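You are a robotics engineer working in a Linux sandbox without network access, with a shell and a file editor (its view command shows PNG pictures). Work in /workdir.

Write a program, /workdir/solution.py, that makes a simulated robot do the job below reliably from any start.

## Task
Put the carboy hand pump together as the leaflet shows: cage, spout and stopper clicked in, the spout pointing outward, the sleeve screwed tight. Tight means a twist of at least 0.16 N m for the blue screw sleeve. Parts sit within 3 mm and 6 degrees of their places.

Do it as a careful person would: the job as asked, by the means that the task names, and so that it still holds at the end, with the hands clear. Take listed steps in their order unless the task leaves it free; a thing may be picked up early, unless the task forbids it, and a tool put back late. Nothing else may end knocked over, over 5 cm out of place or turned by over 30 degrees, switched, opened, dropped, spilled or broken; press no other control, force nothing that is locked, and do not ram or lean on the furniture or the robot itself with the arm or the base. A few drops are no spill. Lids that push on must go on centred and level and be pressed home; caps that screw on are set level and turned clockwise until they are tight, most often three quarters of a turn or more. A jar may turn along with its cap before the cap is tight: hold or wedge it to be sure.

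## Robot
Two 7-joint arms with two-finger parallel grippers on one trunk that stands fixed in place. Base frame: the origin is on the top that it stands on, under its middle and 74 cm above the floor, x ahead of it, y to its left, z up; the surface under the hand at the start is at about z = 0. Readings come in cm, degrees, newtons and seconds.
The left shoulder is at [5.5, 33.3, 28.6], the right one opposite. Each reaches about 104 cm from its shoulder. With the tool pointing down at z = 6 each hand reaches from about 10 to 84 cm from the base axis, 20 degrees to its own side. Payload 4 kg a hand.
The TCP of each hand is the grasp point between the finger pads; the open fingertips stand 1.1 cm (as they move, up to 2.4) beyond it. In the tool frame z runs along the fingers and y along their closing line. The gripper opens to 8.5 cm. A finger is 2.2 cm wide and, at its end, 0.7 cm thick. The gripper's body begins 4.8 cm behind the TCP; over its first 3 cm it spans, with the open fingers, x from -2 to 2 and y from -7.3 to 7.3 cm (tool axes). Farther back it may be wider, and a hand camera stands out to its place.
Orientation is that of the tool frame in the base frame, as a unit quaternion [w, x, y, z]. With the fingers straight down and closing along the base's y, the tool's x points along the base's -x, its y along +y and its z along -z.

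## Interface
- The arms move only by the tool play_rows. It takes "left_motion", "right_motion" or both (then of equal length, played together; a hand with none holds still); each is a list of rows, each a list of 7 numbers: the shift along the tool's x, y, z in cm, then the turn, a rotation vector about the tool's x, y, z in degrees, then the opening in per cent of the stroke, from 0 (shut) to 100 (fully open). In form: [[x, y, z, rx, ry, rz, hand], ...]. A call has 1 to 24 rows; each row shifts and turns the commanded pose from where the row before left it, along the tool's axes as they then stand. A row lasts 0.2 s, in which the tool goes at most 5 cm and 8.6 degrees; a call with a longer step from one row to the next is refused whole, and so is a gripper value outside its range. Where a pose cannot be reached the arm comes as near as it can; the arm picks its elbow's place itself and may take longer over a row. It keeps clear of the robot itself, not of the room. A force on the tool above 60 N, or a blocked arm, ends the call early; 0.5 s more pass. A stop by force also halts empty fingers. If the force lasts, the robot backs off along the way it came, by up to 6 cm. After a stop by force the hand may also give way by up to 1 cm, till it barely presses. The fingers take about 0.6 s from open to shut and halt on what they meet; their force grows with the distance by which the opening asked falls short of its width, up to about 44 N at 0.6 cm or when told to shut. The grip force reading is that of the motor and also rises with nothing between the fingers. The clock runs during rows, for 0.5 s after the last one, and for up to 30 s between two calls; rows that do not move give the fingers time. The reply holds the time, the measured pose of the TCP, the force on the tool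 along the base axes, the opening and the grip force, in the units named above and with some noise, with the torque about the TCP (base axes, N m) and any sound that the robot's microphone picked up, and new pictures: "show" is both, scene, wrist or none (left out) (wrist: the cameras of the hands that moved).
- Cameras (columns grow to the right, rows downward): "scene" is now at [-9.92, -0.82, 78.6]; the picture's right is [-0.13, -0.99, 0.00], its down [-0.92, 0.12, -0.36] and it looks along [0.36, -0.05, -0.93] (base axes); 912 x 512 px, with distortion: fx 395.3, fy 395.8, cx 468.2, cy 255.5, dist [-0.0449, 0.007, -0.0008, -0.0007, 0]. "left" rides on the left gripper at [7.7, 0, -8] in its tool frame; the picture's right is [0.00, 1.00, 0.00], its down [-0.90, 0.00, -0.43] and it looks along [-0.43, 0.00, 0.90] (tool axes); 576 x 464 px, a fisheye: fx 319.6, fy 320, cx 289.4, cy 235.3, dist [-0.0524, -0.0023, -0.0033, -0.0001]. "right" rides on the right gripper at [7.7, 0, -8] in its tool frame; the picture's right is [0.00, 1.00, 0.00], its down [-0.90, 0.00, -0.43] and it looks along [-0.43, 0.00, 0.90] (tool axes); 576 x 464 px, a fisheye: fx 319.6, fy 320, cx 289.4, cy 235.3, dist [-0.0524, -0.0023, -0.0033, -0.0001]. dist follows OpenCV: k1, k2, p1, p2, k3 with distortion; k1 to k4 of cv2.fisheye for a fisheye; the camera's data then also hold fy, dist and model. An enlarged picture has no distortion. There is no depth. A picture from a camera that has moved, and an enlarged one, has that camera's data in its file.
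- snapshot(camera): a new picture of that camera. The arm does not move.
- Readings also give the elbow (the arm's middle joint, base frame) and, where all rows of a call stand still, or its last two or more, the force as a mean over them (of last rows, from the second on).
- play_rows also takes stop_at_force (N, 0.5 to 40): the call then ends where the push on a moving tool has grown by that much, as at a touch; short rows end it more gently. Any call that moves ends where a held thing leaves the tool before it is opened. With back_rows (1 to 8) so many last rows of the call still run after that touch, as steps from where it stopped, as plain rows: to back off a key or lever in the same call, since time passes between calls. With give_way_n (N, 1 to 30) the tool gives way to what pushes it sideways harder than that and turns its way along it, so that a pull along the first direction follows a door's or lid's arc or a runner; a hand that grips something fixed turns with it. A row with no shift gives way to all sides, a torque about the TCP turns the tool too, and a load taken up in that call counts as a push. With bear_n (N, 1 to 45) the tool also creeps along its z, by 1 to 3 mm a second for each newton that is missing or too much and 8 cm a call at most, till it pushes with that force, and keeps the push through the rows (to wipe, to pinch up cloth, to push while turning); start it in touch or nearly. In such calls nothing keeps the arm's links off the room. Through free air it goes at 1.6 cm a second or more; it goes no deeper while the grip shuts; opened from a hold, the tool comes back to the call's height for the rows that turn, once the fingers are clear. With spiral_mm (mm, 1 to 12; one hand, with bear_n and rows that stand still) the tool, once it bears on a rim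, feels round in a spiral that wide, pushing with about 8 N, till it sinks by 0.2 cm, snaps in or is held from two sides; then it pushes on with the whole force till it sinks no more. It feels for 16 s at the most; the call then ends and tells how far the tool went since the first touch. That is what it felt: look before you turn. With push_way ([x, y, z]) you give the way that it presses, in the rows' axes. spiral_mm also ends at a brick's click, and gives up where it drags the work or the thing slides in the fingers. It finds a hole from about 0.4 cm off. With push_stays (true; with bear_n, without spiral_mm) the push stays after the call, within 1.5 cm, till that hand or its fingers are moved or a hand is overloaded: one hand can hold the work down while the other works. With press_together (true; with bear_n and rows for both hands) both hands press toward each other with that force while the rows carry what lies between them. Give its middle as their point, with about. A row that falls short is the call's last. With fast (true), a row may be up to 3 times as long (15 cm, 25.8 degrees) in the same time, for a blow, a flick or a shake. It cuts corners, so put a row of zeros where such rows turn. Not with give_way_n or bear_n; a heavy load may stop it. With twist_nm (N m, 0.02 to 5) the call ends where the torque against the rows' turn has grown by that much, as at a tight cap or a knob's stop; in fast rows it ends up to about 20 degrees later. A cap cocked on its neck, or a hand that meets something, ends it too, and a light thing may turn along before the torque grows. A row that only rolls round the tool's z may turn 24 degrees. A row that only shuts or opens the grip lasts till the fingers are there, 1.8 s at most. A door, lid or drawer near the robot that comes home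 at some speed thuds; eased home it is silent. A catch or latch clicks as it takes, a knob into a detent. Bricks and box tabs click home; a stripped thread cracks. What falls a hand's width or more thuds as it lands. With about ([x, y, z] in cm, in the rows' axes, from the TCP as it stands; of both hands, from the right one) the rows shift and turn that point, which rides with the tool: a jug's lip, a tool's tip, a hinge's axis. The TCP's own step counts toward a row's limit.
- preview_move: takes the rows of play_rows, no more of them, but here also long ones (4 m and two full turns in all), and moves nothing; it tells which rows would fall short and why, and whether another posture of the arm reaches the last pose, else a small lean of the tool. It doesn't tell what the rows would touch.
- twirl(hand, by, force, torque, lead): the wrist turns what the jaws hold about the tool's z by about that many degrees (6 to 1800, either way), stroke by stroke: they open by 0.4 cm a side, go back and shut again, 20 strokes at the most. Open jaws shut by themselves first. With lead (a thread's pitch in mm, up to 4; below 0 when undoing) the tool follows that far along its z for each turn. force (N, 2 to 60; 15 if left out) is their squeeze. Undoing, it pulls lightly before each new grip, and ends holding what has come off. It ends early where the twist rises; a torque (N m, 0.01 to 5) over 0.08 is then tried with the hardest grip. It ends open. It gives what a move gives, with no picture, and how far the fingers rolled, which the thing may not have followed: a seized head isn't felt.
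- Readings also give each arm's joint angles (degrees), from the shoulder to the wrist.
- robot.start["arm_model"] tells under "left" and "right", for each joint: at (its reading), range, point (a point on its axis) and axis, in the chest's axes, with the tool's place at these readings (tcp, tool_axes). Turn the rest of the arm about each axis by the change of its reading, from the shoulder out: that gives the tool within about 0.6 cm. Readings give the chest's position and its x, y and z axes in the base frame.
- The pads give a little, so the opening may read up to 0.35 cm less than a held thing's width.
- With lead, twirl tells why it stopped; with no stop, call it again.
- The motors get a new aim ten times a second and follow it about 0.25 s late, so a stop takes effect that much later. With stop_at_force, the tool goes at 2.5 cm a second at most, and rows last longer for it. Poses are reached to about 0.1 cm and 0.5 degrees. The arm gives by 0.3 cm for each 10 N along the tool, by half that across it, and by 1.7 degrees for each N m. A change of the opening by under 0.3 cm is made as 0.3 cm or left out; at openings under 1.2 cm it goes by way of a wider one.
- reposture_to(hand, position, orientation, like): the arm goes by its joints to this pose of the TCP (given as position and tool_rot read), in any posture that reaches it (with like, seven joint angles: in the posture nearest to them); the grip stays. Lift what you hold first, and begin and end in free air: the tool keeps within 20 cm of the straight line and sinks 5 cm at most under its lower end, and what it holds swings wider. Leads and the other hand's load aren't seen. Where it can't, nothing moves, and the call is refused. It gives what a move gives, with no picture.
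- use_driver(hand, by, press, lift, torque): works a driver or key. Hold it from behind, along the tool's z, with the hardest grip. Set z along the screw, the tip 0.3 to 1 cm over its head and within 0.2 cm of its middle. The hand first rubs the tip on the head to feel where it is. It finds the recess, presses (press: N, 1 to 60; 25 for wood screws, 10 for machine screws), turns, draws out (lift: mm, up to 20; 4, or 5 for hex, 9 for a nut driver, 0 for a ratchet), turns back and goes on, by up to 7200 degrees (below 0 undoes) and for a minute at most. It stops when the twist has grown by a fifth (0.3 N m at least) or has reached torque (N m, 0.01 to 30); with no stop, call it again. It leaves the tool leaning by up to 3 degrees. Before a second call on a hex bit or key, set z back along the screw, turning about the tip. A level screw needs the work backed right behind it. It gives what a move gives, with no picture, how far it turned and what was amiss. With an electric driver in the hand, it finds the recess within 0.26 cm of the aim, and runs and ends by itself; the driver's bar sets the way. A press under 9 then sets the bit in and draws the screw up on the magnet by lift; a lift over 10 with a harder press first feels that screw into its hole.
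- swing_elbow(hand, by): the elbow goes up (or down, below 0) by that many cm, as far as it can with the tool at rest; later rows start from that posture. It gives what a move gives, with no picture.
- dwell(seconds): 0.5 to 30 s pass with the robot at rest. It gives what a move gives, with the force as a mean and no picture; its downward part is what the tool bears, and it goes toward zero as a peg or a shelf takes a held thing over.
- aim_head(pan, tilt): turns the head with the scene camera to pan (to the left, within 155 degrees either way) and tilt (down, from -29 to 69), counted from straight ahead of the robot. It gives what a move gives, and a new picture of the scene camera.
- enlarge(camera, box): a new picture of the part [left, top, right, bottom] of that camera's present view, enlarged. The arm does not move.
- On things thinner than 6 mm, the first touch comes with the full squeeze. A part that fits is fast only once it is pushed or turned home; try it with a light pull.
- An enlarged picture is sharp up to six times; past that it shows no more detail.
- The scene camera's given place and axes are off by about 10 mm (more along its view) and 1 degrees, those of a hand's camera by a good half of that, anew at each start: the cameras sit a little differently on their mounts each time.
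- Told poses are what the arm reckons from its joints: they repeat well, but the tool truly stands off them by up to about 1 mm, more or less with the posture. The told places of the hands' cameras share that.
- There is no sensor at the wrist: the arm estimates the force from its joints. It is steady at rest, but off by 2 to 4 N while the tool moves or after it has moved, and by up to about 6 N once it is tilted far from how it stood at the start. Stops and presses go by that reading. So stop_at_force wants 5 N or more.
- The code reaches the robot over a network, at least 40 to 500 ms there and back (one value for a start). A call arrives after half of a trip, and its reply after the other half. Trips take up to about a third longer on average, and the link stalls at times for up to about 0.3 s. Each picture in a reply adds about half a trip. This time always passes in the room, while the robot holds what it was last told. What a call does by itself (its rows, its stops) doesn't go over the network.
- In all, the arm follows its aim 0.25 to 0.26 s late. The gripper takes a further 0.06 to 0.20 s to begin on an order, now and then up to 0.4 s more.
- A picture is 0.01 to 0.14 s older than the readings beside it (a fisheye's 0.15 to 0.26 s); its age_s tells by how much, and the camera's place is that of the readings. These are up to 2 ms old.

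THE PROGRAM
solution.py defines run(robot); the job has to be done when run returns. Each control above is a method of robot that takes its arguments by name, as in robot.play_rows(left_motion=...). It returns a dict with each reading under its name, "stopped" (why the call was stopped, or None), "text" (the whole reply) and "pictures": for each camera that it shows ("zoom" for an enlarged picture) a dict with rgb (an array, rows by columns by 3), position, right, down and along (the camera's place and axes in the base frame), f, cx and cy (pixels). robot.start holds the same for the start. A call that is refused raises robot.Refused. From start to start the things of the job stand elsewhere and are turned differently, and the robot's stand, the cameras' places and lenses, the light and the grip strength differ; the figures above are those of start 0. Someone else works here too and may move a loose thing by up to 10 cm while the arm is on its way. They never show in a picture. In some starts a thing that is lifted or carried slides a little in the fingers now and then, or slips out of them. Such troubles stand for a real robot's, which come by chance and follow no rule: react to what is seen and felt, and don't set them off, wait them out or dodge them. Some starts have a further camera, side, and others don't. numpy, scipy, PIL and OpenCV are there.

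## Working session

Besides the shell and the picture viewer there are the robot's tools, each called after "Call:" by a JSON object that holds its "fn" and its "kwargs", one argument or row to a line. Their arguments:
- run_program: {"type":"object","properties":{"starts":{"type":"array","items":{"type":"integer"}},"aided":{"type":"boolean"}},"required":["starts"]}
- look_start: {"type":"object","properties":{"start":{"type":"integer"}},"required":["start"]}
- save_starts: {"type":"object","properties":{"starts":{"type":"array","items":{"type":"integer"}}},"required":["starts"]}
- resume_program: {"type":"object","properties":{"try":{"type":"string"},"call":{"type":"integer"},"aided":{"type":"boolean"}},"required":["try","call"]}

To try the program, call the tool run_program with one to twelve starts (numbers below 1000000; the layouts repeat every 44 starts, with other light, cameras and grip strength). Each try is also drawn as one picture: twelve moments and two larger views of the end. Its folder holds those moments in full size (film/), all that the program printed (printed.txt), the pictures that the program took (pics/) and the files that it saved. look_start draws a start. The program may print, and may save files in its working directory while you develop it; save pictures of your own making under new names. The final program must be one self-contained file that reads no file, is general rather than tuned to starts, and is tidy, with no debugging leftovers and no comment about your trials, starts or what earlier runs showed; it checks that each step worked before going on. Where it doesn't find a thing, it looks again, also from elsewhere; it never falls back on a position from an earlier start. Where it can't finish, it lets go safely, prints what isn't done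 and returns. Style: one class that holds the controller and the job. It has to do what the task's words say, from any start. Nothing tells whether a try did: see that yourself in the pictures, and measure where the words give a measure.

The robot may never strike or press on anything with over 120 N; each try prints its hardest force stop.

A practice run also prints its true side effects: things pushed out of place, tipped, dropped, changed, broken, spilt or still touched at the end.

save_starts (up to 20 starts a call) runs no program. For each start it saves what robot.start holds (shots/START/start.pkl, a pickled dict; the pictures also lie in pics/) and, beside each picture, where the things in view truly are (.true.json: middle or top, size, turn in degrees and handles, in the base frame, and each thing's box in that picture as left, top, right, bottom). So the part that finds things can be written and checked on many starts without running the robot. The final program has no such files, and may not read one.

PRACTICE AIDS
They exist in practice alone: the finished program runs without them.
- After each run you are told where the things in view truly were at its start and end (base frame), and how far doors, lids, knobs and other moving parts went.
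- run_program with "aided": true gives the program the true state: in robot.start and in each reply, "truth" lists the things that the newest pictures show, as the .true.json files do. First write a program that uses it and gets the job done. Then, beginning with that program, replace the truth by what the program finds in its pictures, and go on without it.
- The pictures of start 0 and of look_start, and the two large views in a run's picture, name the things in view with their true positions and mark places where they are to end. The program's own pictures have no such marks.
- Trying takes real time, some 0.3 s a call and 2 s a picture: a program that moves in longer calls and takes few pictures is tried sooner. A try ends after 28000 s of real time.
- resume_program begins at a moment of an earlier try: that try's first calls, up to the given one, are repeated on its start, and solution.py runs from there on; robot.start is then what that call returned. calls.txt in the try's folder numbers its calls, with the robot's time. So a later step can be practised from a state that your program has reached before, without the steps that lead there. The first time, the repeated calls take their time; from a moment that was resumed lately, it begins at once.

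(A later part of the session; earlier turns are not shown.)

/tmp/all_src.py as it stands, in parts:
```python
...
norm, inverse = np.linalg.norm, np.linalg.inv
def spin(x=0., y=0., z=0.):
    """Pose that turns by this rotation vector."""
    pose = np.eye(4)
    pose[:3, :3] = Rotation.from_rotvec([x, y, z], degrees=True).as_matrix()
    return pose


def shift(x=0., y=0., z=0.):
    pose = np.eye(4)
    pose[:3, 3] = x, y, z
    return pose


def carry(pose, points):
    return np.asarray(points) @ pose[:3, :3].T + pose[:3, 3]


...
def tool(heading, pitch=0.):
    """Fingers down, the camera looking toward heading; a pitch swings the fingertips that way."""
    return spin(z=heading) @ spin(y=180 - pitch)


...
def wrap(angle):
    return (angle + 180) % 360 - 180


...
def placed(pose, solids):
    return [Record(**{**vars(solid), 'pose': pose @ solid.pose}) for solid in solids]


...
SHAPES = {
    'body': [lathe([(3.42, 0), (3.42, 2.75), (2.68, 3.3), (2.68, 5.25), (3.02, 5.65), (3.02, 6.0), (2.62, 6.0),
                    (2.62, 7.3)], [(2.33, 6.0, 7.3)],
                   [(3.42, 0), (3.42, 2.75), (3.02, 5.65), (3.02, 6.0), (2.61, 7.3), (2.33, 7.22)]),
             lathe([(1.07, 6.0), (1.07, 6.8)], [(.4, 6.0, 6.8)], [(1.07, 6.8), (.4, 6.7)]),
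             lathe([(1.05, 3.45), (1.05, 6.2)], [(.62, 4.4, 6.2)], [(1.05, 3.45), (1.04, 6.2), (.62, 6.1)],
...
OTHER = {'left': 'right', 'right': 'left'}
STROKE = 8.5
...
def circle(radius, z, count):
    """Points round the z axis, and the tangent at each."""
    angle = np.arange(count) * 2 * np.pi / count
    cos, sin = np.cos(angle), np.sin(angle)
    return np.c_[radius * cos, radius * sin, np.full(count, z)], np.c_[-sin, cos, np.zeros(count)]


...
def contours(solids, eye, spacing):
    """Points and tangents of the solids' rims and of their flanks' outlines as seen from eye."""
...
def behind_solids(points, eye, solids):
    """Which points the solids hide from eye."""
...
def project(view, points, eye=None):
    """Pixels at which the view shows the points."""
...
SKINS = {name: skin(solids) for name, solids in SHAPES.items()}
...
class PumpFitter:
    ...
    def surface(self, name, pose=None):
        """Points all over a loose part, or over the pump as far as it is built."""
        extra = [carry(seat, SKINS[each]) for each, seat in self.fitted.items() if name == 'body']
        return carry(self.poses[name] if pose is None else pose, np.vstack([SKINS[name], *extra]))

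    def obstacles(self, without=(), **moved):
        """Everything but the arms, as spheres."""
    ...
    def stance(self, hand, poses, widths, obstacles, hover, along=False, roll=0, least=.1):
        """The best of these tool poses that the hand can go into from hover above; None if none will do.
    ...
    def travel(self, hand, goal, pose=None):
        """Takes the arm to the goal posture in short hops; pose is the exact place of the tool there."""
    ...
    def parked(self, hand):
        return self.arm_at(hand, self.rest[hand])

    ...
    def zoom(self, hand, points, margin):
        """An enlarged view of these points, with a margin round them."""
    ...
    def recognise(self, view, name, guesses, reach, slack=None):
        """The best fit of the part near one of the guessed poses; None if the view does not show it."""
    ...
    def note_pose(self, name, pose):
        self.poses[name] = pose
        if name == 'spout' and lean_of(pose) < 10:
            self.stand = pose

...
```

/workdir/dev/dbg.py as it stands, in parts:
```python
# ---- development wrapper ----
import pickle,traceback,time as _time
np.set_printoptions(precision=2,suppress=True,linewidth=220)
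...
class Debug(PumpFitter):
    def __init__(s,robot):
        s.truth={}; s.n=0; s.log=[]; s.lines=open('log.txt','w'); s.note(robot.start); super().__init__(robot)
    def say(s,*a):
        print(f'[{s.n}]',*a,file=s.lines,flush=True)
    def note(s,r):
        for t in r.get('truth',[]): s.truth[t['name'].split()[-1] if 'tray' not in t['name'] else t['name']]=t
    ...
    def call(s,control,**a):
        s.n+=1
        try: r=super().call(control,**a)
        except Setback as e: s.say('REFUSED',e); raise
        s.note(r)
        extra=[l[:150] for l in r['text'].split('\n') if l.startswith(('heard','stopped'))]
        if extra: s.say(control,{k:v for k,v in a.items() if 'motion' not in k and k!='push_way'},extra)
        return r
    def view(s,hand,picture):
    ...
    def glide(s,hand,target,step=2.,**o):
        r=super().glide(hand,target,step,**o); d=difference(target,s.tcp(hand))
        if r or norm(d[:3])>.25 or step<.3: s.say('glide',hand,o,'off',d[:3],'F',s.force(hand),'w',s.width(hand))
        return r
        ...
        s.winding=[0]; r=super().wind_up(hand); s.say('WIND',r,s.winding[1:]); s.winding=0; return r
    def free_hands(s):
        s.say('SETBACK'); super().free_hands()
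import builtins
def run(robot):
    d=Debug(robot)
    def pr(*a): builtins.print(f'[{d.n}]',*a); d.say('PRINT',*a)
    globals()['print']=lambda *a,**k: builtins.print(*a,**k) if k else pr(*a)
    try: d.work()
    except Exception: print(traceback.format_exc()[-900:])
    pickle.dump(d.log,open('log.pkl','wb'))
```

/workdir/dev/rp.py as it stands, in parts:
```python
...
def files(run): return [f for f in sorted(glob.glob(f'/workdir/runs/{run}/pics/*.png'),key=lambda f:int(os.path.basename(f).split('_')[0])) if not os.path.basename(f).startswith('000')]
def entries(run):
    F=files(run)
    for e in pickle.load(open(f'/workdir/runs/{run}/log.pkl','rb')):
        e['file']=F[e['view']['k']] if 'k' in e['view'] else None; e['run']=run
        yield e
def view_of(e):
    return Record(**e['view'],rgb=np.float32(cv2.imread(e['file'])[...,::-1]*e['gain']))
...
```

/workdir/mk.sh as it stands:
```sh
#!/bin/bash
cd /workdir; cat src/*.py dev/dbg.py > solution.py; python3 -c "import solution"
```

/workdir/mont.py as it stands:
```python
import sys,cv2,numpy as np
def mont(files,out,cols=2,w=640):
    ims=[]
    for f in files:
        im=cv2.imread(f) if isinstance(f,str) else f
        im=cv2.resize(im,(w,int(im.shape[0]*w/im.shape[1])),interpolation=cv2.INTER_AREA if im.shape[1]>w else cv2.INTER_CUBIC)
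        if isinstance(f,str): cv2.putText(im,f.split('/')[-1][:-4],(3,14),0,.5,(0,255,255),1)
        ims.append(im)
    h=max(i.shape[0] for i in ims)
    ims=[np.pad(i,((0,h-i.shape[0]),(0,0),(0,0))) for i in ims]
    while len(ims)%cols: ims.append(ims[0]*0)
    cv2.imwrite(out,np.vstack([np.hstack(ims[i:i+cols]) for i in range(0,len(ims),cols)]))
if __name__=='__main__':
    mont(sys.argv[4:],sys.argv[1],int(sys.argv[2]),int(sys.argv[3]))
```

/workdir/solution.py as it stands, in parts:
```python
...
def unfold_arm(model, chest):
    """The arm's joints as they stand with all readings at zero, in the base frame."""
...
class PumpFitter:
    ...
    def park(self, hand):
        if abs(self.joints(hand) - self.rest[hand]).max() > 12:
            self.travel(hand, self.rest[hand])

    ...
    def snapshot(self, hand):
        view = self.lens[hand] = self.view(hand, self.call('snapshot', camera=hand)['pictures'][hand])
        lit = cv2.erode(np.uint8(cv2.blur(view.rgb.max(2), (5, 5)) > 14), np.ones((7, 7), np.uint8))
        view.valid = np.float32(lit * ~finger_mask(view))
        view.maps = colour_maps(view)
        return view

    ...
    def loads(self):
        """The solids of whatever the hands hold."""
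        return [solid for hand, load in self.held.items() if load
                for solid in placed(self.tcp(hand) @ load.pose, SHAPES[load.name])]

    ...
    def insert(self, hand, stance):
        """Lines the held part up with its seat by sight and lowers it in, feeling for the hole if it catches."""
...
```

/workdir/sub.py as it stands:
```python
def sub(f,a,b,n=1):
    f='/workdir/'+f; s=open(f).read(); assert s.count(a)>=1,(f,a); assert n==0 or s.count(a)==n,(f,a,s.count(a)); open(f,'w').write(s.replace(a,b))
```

View /tmp/m.png

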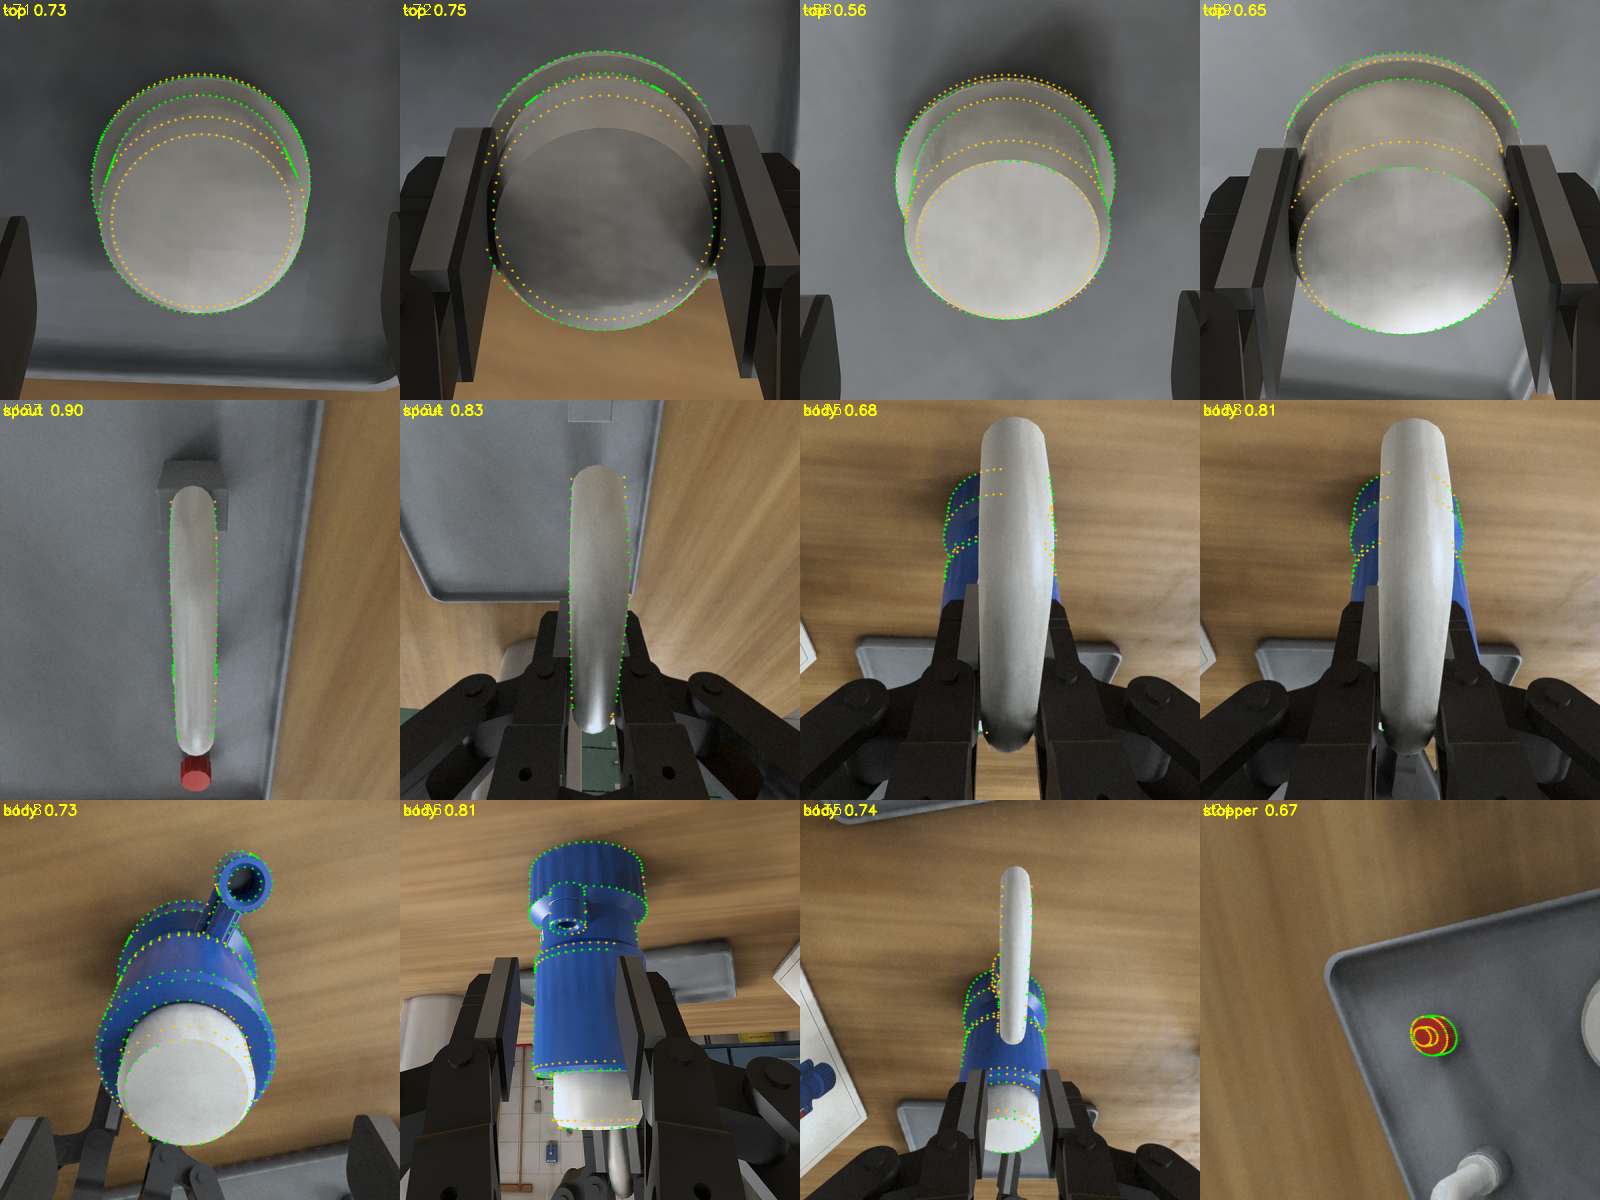

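```bash
cd /workdir/dev; cat acc.py; python3 - <<'E'
from rp import *
import glob
for r in ('006','007','014'):
    print(r,[os.path.basename(f) for f in files(r+'_start6')][:40])
E
```

```text
from vt import *
def accumulate(items,solids,k,rr,zz,res=.02):
    # items: (view,pose); mean edge strength of circles (r,z) about solid k, counted where seen
    s=solids[k]; R,Z=np.meshgrid(np.arange(*rr,res),np.arange(*zz,res)); S=np.zeros(R.shape);N=np.zeros(R.shape)+3
    for v,T in items:
        im=cv2.GaussianBlur(np.sqrt(v.rgb+8),(0,0),.9); P=T@s.pose; eye=v.eye[:3,3]
        for a in np.arange(0,360,15)+np.random.rand()*15:
            c,sn=np.cos(np.radians(a)),np.sin(np.radians(a))
            X=carry(P,np.stack([R*c,R*sn,Z],-1)); px=project(v,X)
            t=project(v,X+.01*P[:3,:3]@[-sn,c,0])-px; t/=norm(t,axis=-1,keepdims=True); n=t[...,::-1]*[1,-1]
            g=norm(sample(im,px+.5*n)-sample(im,px-.5*n),axis=-1)
            Xc=X[::5,::5].reshape(-1,3); w=eye-Xc; w/=norm(w,axis=1,keepdims=True)
            vis=in_sight(v,Xc)&~behind_solids(Xc+.3*w,eye,placed(T,solids))
            vis=np.kron(vis.reshape(X[::5,::5].shape[:2]),np.ones((5,5)))[:R.shape[0],:R.shape[1]]
            S+=np.minimum(g,.5)*vis;N+=vis
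    A=S/N; im=cv2.applyColorMap(np.uint8(np.clip(A/A.max()*255,0,255)),cv2.COLORMAP_INFERNO)[::-1]
    sc=4; im=cv2.resize(im,None,fx=sc,fy=sc,interpolation=cv2.INTER_CUBIC)
    f=lambda r,z:(int(((r-rr[0])/res+.5)*sc),int(im.shape[0]-((z-zz[0])/res+.5)*sc))
    for r,z in [*s.outline,*[(b[0],e) for b in s.bores for e in b[1:]]]: cv2.drawMarker(im,f(r,z),(0,255,0),cv2.MARKER_CROSS,9)
    for r in np.arange(np.ceil(rr[0]*2)/2,rr[1],.5): cv2.putText(im,f'{r:.1f}',(f(r,0)[0],12),0,.4,(255,255,255)); cv2.line(im,(f(r,0)[0],0),(f(r,0)[0],20),(255,255,255))
    for z in np.arange(np.ceil(zz[0]*2)/2,zz[1],.5): cv2.putText(im,f'{z:.1f}',(0,f(0,z)[1]-2),0,.4,(255,255,255)); cv2.line(im,(0,f(0,z)[1]),(20,f(0,z)[1]),(255,255,255))
    from scipy.ndimage import maximum_filter,gaussian_filter
    B=gaussian_filter(A,.7); pk=(B==maximum_filter(B,7))&(B>.45*B.max())&(N>20)
    print('solid',k,[(round(r,2),round(z,2),round(b/B.max(),2)) for r,z,b in sorted(zip(R[pk].tolist(),Z[pk].tolist(),B[pk].tolist()),key=lambda t:-t[2])[:14]])
    return im
def side(ims,out='/workdir/m.png'):
    h=max(i.shape[0] for i in ims); cv2.imwrite(out,np.hstack([np.pad(i,((0,h-i.shape[0]),(0,6),(0,0))) for i in ims]))
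if __name__=='__main__':
    items=[]
    for st in (0,1,2,7,10,13):
        L=pickle.load(open(f'/workdir/runs/015_start{st}/log.pkl','rb'))
        for tag,h,z,rd,tr in L:
            if tag=='cal':
                v=mkview(z,rd,h); T=true_pose(tr,'body')
                f=fit_edges(v,SHAPES['body'],T,[1,1,1,2,2,5],reach=.5); f=fit_edges(v,SHAPES['body'],f.pose,[1,1,1,2,2,5],reach=.15)
                if f.quality>.55: items.append((v,f.pose))
    print(len(items)); B=SHAPES['body']
    side([accumulate(items,B,0,(2,3.8),(-.3,3.8)),accumulate(items,B,0,(0,3.4),(4.8,7.7)),accumulate(items,B,2,(.3,1.5),(3,6.6)),accumulate(items,B,3,(.1,1.3),(3.3,5.9))])
006 ['003_scene.png', '004_scene.png', '016_zoom.png', '018_zoom.png', '020_zoom.png', '024_zoom.png', '045_zoom.png', '047_zoom.png', '067_zoom.png', '070_zoom.png']
007 ['003_scene.png', '004_scene.png', '016_zoom.png', '018_zoom.png', '028_zoom.png', '030_zoom.png', '045_zoom.png', '047_zoom.png', '068_zoom.png', '070_zoom.png', '089_zoom.png', '092_zoom.png', '110_zoom.png', '113_zoom.png', '116_zoom.png', '125_zoom.png']
014 ['225_scene.png', '230_scene.png', '235_scene.png', '240_zoom.png', '242_zoom.png', '247_zoom.png', '248_zoom.png', '251_zoom.png', '253_scene.png', '256_scene.png', '257_left.png', '260_scene.png', '262_scene.png', '264_scene.png', '266_scene.png', '269_scene.png', '272_scene.png', '273_zoom.png', '275_zoom.png', '277_zoom.png']
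```

```bash
cd /workdir; python3 - <<'E'
from sub import sub
sub('dev/dbg.py',"""        s.n+=1
        try: r=super().call(control,**a)
        except Setback as e: s.say('REFUSED',e); raise
""","""        s.n+=1; t=_time.time()
        try: r=super().call(control,**a)
        except Setback as e: s.say('REFUSED',e); raise
        w=s.wall.setdefault(control,[0,0]); w[0]+=1; w[1]+=_time.time()-t
""")
sub('dev/dbg.py',"s.truth={}; s.n=0;","s.truth={}; s.wall={}; s.n=0;")
sub('dev/dbg.py',"""        extra=[l[:150] for l in r['text'].split('\\n') if l.startswith(('heard','stopped'))]
""","""        extra=[l[:110] for l in r['text'].split('\\n') if l.startswith(('heard','stopped')) and 'changed by as much' not in l]
""")
sub('dev/dbg.py',"s.say('glide',hand,o,'off'","s.say('glide',hand,'STOP' if r else '','off'")
sub('dev/dbg.py',"""    def free_hands(s):""","""    def checkpoint(s):
        d={k:v for k,v in vars(s).items() if k not in('robot','state','log','lines','wall','arms')}
        d['lens']={h:Record(**{k:(v.shape if k=='rgb' else v) for k,v in vars(l).items() if k not in('valid','maps')}) for h,l in s.lens.items()}
        pickle.dump(d,open(f'state_{s.n}.pkl','wb'))
    def step(s,name):
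        s.say('STEP',name); s.checkpoint(); super().step(name)
    def get_ready(s):
        if not RESUME: super().get_ready()
    def free_hands(s):""")
s=open('dev/dbg.py').read()
s=s[:s.index("def run(robot):")]+'''def run(robot):
    t0=_time.time(); c0=_time.process_time()
    if RESUME:
        st=pickle.loads(zlib.decompress(base64.b64decode(RESUME))); robot.start.setdefault('arm_model',st.pop('arm_model'))
    d=globals().get('Trial',Debug)(robot)
    if RESUME:
        vars(d).update(st); d.k=-1; d.note(robot.start)
        for l in d.lens.values(): l.rgb=np.zeros(l.rgb,np.float32)
    def pr(*a): builtins.print(f'[{d.n}]',*a); d.say('PRINT',*a)
    globals()['print']=lambda *a,**k: builtins.print(*a,**k) if k else pr(*a)
    try: d.work()
    except Exception: print(traceback.format_exc()[-900:])
    d.say('WALL',{k:(n,round(t)) for k,(n,t) in d.wall.items()},'total',round(_time.time()-t0),'cpu',round(_time.process_time()-c0))
    pickle.dump(d.log,open('log.pkl','wb'))
'''
s=s.replace("import pickle,traceback,time as _time","import pickle,traceback,zlib,base64,time as _time")
open('dev/dbg.py','w').write(s)
E
cat > mk.py <<'E'
# mk.py [-x experiment.py] [RUN CALL]: builds solution.py with the debug wrapper
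import sys,glob,pickle,zlib,base64,subprocess
a=sys.argv[1:]; extra=''
if a[:1]==['-x']: extra=open(a[1]).read(); a=a[2:]
res=None
if a:
    st=pickle.load(open(f'/workdir/runs/{a[0]}/state_{a[1]}.pkl','rb')); n=int(a[0].split('start')[1])
    st['arm_model']=pickle.load(open('/workdir/shots/0/start.pkl','rb'))['arm_model']
    res=base64.b64encode(zlib.compress(pickle.dumps(st))).decode()
open('/workdir/solution.py','w').write(''.join(open(f).read() for f in sorted(glob.glob('/workdir/src/*.py')))+f'\nRESUME={res!r}\n'+open('/workdir/dev/dbg.py').read()+extra)
subprocess.run(['python3','-c','import solution'],cwd='/workdir')
E
cat > dev/x1.py <<'E'
class Trial(Debug):
    def work(s):
        s.top=np.ones((200,280),np.uint8)
        s.mount['right']=np.array([-0.38,0.3,-0.29,-0.58,0.45,0.2]); s.park('left'); s.snapshot('right')
E
grep mount runs/018_start2/log.txt; python3 - <<'E'
import pickle,numpy as np
a=[pickle.load(open(f'/workdir/shots/{i}/start.pkl','rb')) for i in (0,2,7)]
import sys; sys.path.insert(0,'/workdir/dev')
from rp import *
for s in a: m=unfold_arm(s['arm_model']['left'],s['chest position']); print(m.shoulder,m.lengths,s['chest position'])
E
```

```text
[31] mount left [-0.26 -0.02 -0.56 -0.02  0.65  0.43] err [-0.07  0.02 -0.03  0.51]
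[51] mount right [-0.38  0.3  -0.29 -0.58  0.45  0.2 ] err [-0.09  0.01 -0.03  0.49]
[ 5.99 33.   28.61] [42.08 31.44 30.95] [-0.01, 0.0, 28.61]
[ 6.01 33.01 28.58] [42.08 31.43 30.95] [0.01, 0.01, 28.58]
[ 5.99 32.98 28.57] [42.08 31.44 30.95] [-0.01, -0.02, 28.57]
```

```bash
cd /workdir; cat > dev/x1.py <<'E'
class Trial(Debug):
    def work(s):
        s.top=np.ones((200,280),np.uint8)
        s.mount={'right':np.array([-0.38,0.3,-0.29,-0.58,0.45,0.2]),'left':np.array([-0.26,-0.02,-0.56,-0.02,0.65,0.43])}
        s.leaflet=shift(44.5,-8); s.trays=[shift(29,-28.6)@spin(z=12),shift(27.8,17.7)@spin(z=2)]
        s.poses={'body':shift(29.86,-3.7)@spin(z=151),'valve':shift(31.3,14.3,.4),'bellows':shift(31.6,22.6,.4),'top':shift(21.9,-26,.4),'cage':shift(21.6,18.8,.4),'sleeve':shift(32.9,-26.5,.4),'stopper':shift(22.1,-34.9,.6)}
        s.note_pose('spout',shift(28.12,-33.75,.5)@spin(z=12))
        for h in OTHER: s.snapshot(h)
        for name,want in (('top',2),('spout',2),('stopper',1),('valve',1),('cage',1),('bellows',1)):
            done=[]
            for hand in ('left','right') if name!='stopper' else ('right',):
                mid=s.surface(name).mean(0); dist=11 if name=='spout' else 6.5
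                H=[h for h in (range(0,360,15) if name!='spout' else (102,-78,92,112,-68,-88)) if all(abs(wrap(h-d))>70 for d in done)]
                for pitch in (50,40,30):
                    st=s.stance(hand,[shift(*mid)@tool(h,pitch)@shift(-.8 if name!='spout' else 1,0,-dist) for h in H],[STROKE],np.r_[s.obstacles(),s.parked(OTHER[hand])],1,least=.8)
                    if st: break
                if st and len(done)<want:
                    try:
                        s.park(OTHER[hand]); s.travel(hand,st.joints,st.pose); done.append(H[st.index])
                        v=s.zoom(hand,s.surface(name),1.0); s.recognise(v,name,[s.poses[name]],1); s.log[-1]['prior']=s.poses[name]
                    except Setback as e: print(e)
E
python3 mk.py -x dev/x1.py
```

```text
(no output)
```

Call:
{"fn": "resume_program", "kwargs": {
  "try": "018_start2",
  "call": 70,
  "aided": true
}}

```text
start 2: the program ran to its end; ended at 277 s after 54 calls; force stops 0; side effects: none; picture: runs/019_start2/film.png
truly, at the start (base frame, cm): hand pump body middle [29.5, -3.5, 3.7], turned 151.0 degrees; red mushroom valve middle [31.3, 14.3, 1.4], turned -67.0 degrees; pale blue bellows middle [31.6, 22.6, 2.7], turned 124.0 degrees; white push top middle [21.9, -26.0, 2.3], turned -78.0 degrees; white valve cage middle [21.6, 18.8, 1.7], turned -68.0 degrees; blue screw sleeve middle [32.9, -26.5, 3.1], turned -74.0 degrees; white spout middle [31.2, -33.1, 4.6], turned 12.0 degrees; red vent stopper middle [22.1, -34.9, 1.6], turned -78.0 degrees; hand pump leaflet middle [54.3, -8.1, 13.3], turned -88.0 degrees; valve parts tray middle [27.8, 17.7, 0.7], turned -88.0 degrees; spout parts tray middle [29.0, -28.6, 2.5], turned -78.0 degrees
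truly, at the end (base frame, cm): hand pump body middle [29.5, -3.5, 3.7], turned 151.0 degrees; red mushroom valve middle [31.3, 14.3, 1.4], turned -67.0 degrees; pale blue bellows middle [31.6, 22.6, 2.7], turned 124.0 degrees; white push top middle [21.9, -26.0, 2.3], turned -78.0 degrees; white valve cage middle [21.6, 18.8, 1.7], turned -68.0 degrees; blue screw sleeve middle [32.9, -26.5, 3.1], turned -74.0 degrees; white spout middle [31.2, -33.1, 4.6], turned 12.0 degrees; red vent stopper middle [22.1, -34.9, 1.6], turned -78.0 degrees; valve parts tray middle [27.8, 17.7, 0.7], turned -88.0 degrees; hand pump leaflet middle [54.3, -8.1, 13.3], turned -88.0 degrees; spout parts tray middle [29.0, -28.6, 2.5], turned -78.0 degrees
truly, parts that move: carboy pump slides from 0 (shut) to 30 (open) mm: -0 at the start, -0 to -0 on the way, -0 at the end
```

```bash
cd /workdir/dev; grep -v route ../runs/019_start2/log.txt | cut -c1-170; cat > rect2.py <<'E'
from rp import *
def rectify(e,xr,zr,res=.012,plane=None):
    v=view_of(e); T=e['pose'].copy(); T[2,3]=e['prior'][2,3]
    if e['name']!='spout':
        d=T[:3,3]-v.eye[:3,3]; T=shift(*T[:3,3])@spin(z=np.degrees(np.arctan2(d[1],d[0]))-90)
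    X,Z=np.meshgrid(np.arange(*xr,res),np.arange(*zr,res)[::-1])
    im=cv2.remap(np.uint8(np.clip(v.rgb[...,::-1],0,255)),np.float32(project(v,carry(T,np.stack([X,0*X,Z],-1)))),None,cv2.INTER_CUBIC)
    f=lambda x,z:(int(round((x-xr[0])/res)),int(round((zr[1]-z)/res))-1)
    for x in np.arange(np.ceil(xr[0]),xr[1]):
        for z in np.arange(np.ceil(zr[0]),zr[1]): cv2.drawMarker(im,f(x,z),(0,255,255),cv2.MARKER_CROSS,7)
    P,_=contours(SHAPES[e['name']],carry(inverse(e['pose']),v.eye[:3,3]),.15); P=carry(e['pose'],P); P=P[~behind_solids(P,v.eye[:3,3],placed(e['pose'],SHAPES[e['name']]))]
    I=inverse(T); c=carry(I,v.eye[:3,3]); P=carry(I,P); P=c+(P-c)*(c[1]/(c[1]-P[:,1:2]))
    for p in P: cv2.circle(im,f(p[0],p[2]),1,(0,255,0),-1)
    return im
if __name__=='__main__':
    ims=[]
    for i,e in enumerate(entries('019_start2')):
        if e['name']=='spout': cv2.imwrite(f'/tmp/sp{i}.png',rectify(e,(-7.5,8.5),(-1,9),.0125))
        else:
            h=np.ptp(SKINS[e['name']][:,2]); w=max(h/2+.7,SKINS[e['name']][:,0].max()+.4); cv2.imwrite(f'/tmp/r{i}.png',rectify(e,(-w,w),(h/2-w,h/2+w),w/250)); ims.append(f'/tmp/r{i}.png')
    os.system('python3 /workdir/mont.py /tmp/m.png 3 500 '+' '.join(ims)+'; python3 /workdir/mont.py /tmp/m2.png 1 1280 /tmp/sp?.png')
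E
python3 rect2.py
```

```text
[10] unseen#2 top
[19] unseen#3 top
[28] see#4 l spout 1 [ 28.02 -33.85   0.54] yaw 10 lean 0 q 0.62 share 0.48 sc 8.7 err [-0.1  -0.09  0.04 -1.62]
[36] see#5 r spout 1 [ 27.98 -33.55   0.52] yaw 14 lean 0 q 0.64 share 0.18 sc 9.3 err [-0.14  0.2   0.02  1.66]
[38] see#6 r stopper 1 [ 22.08 -34.7    0.6 ] yaw 0 lean 0 q 0.67 share 0.56 sc 2.5 err [-0.02  0.2   0.  ] tilt 0/0
[45] unseen#7 valve
[50] unseen#8 cage
[54] unseen#9 bellows
[54] WALL {'snapshot': (2, 2), 'reposture_to': (44, 69), 'enlarge': (8, 7)} total 81 cpu 2
```

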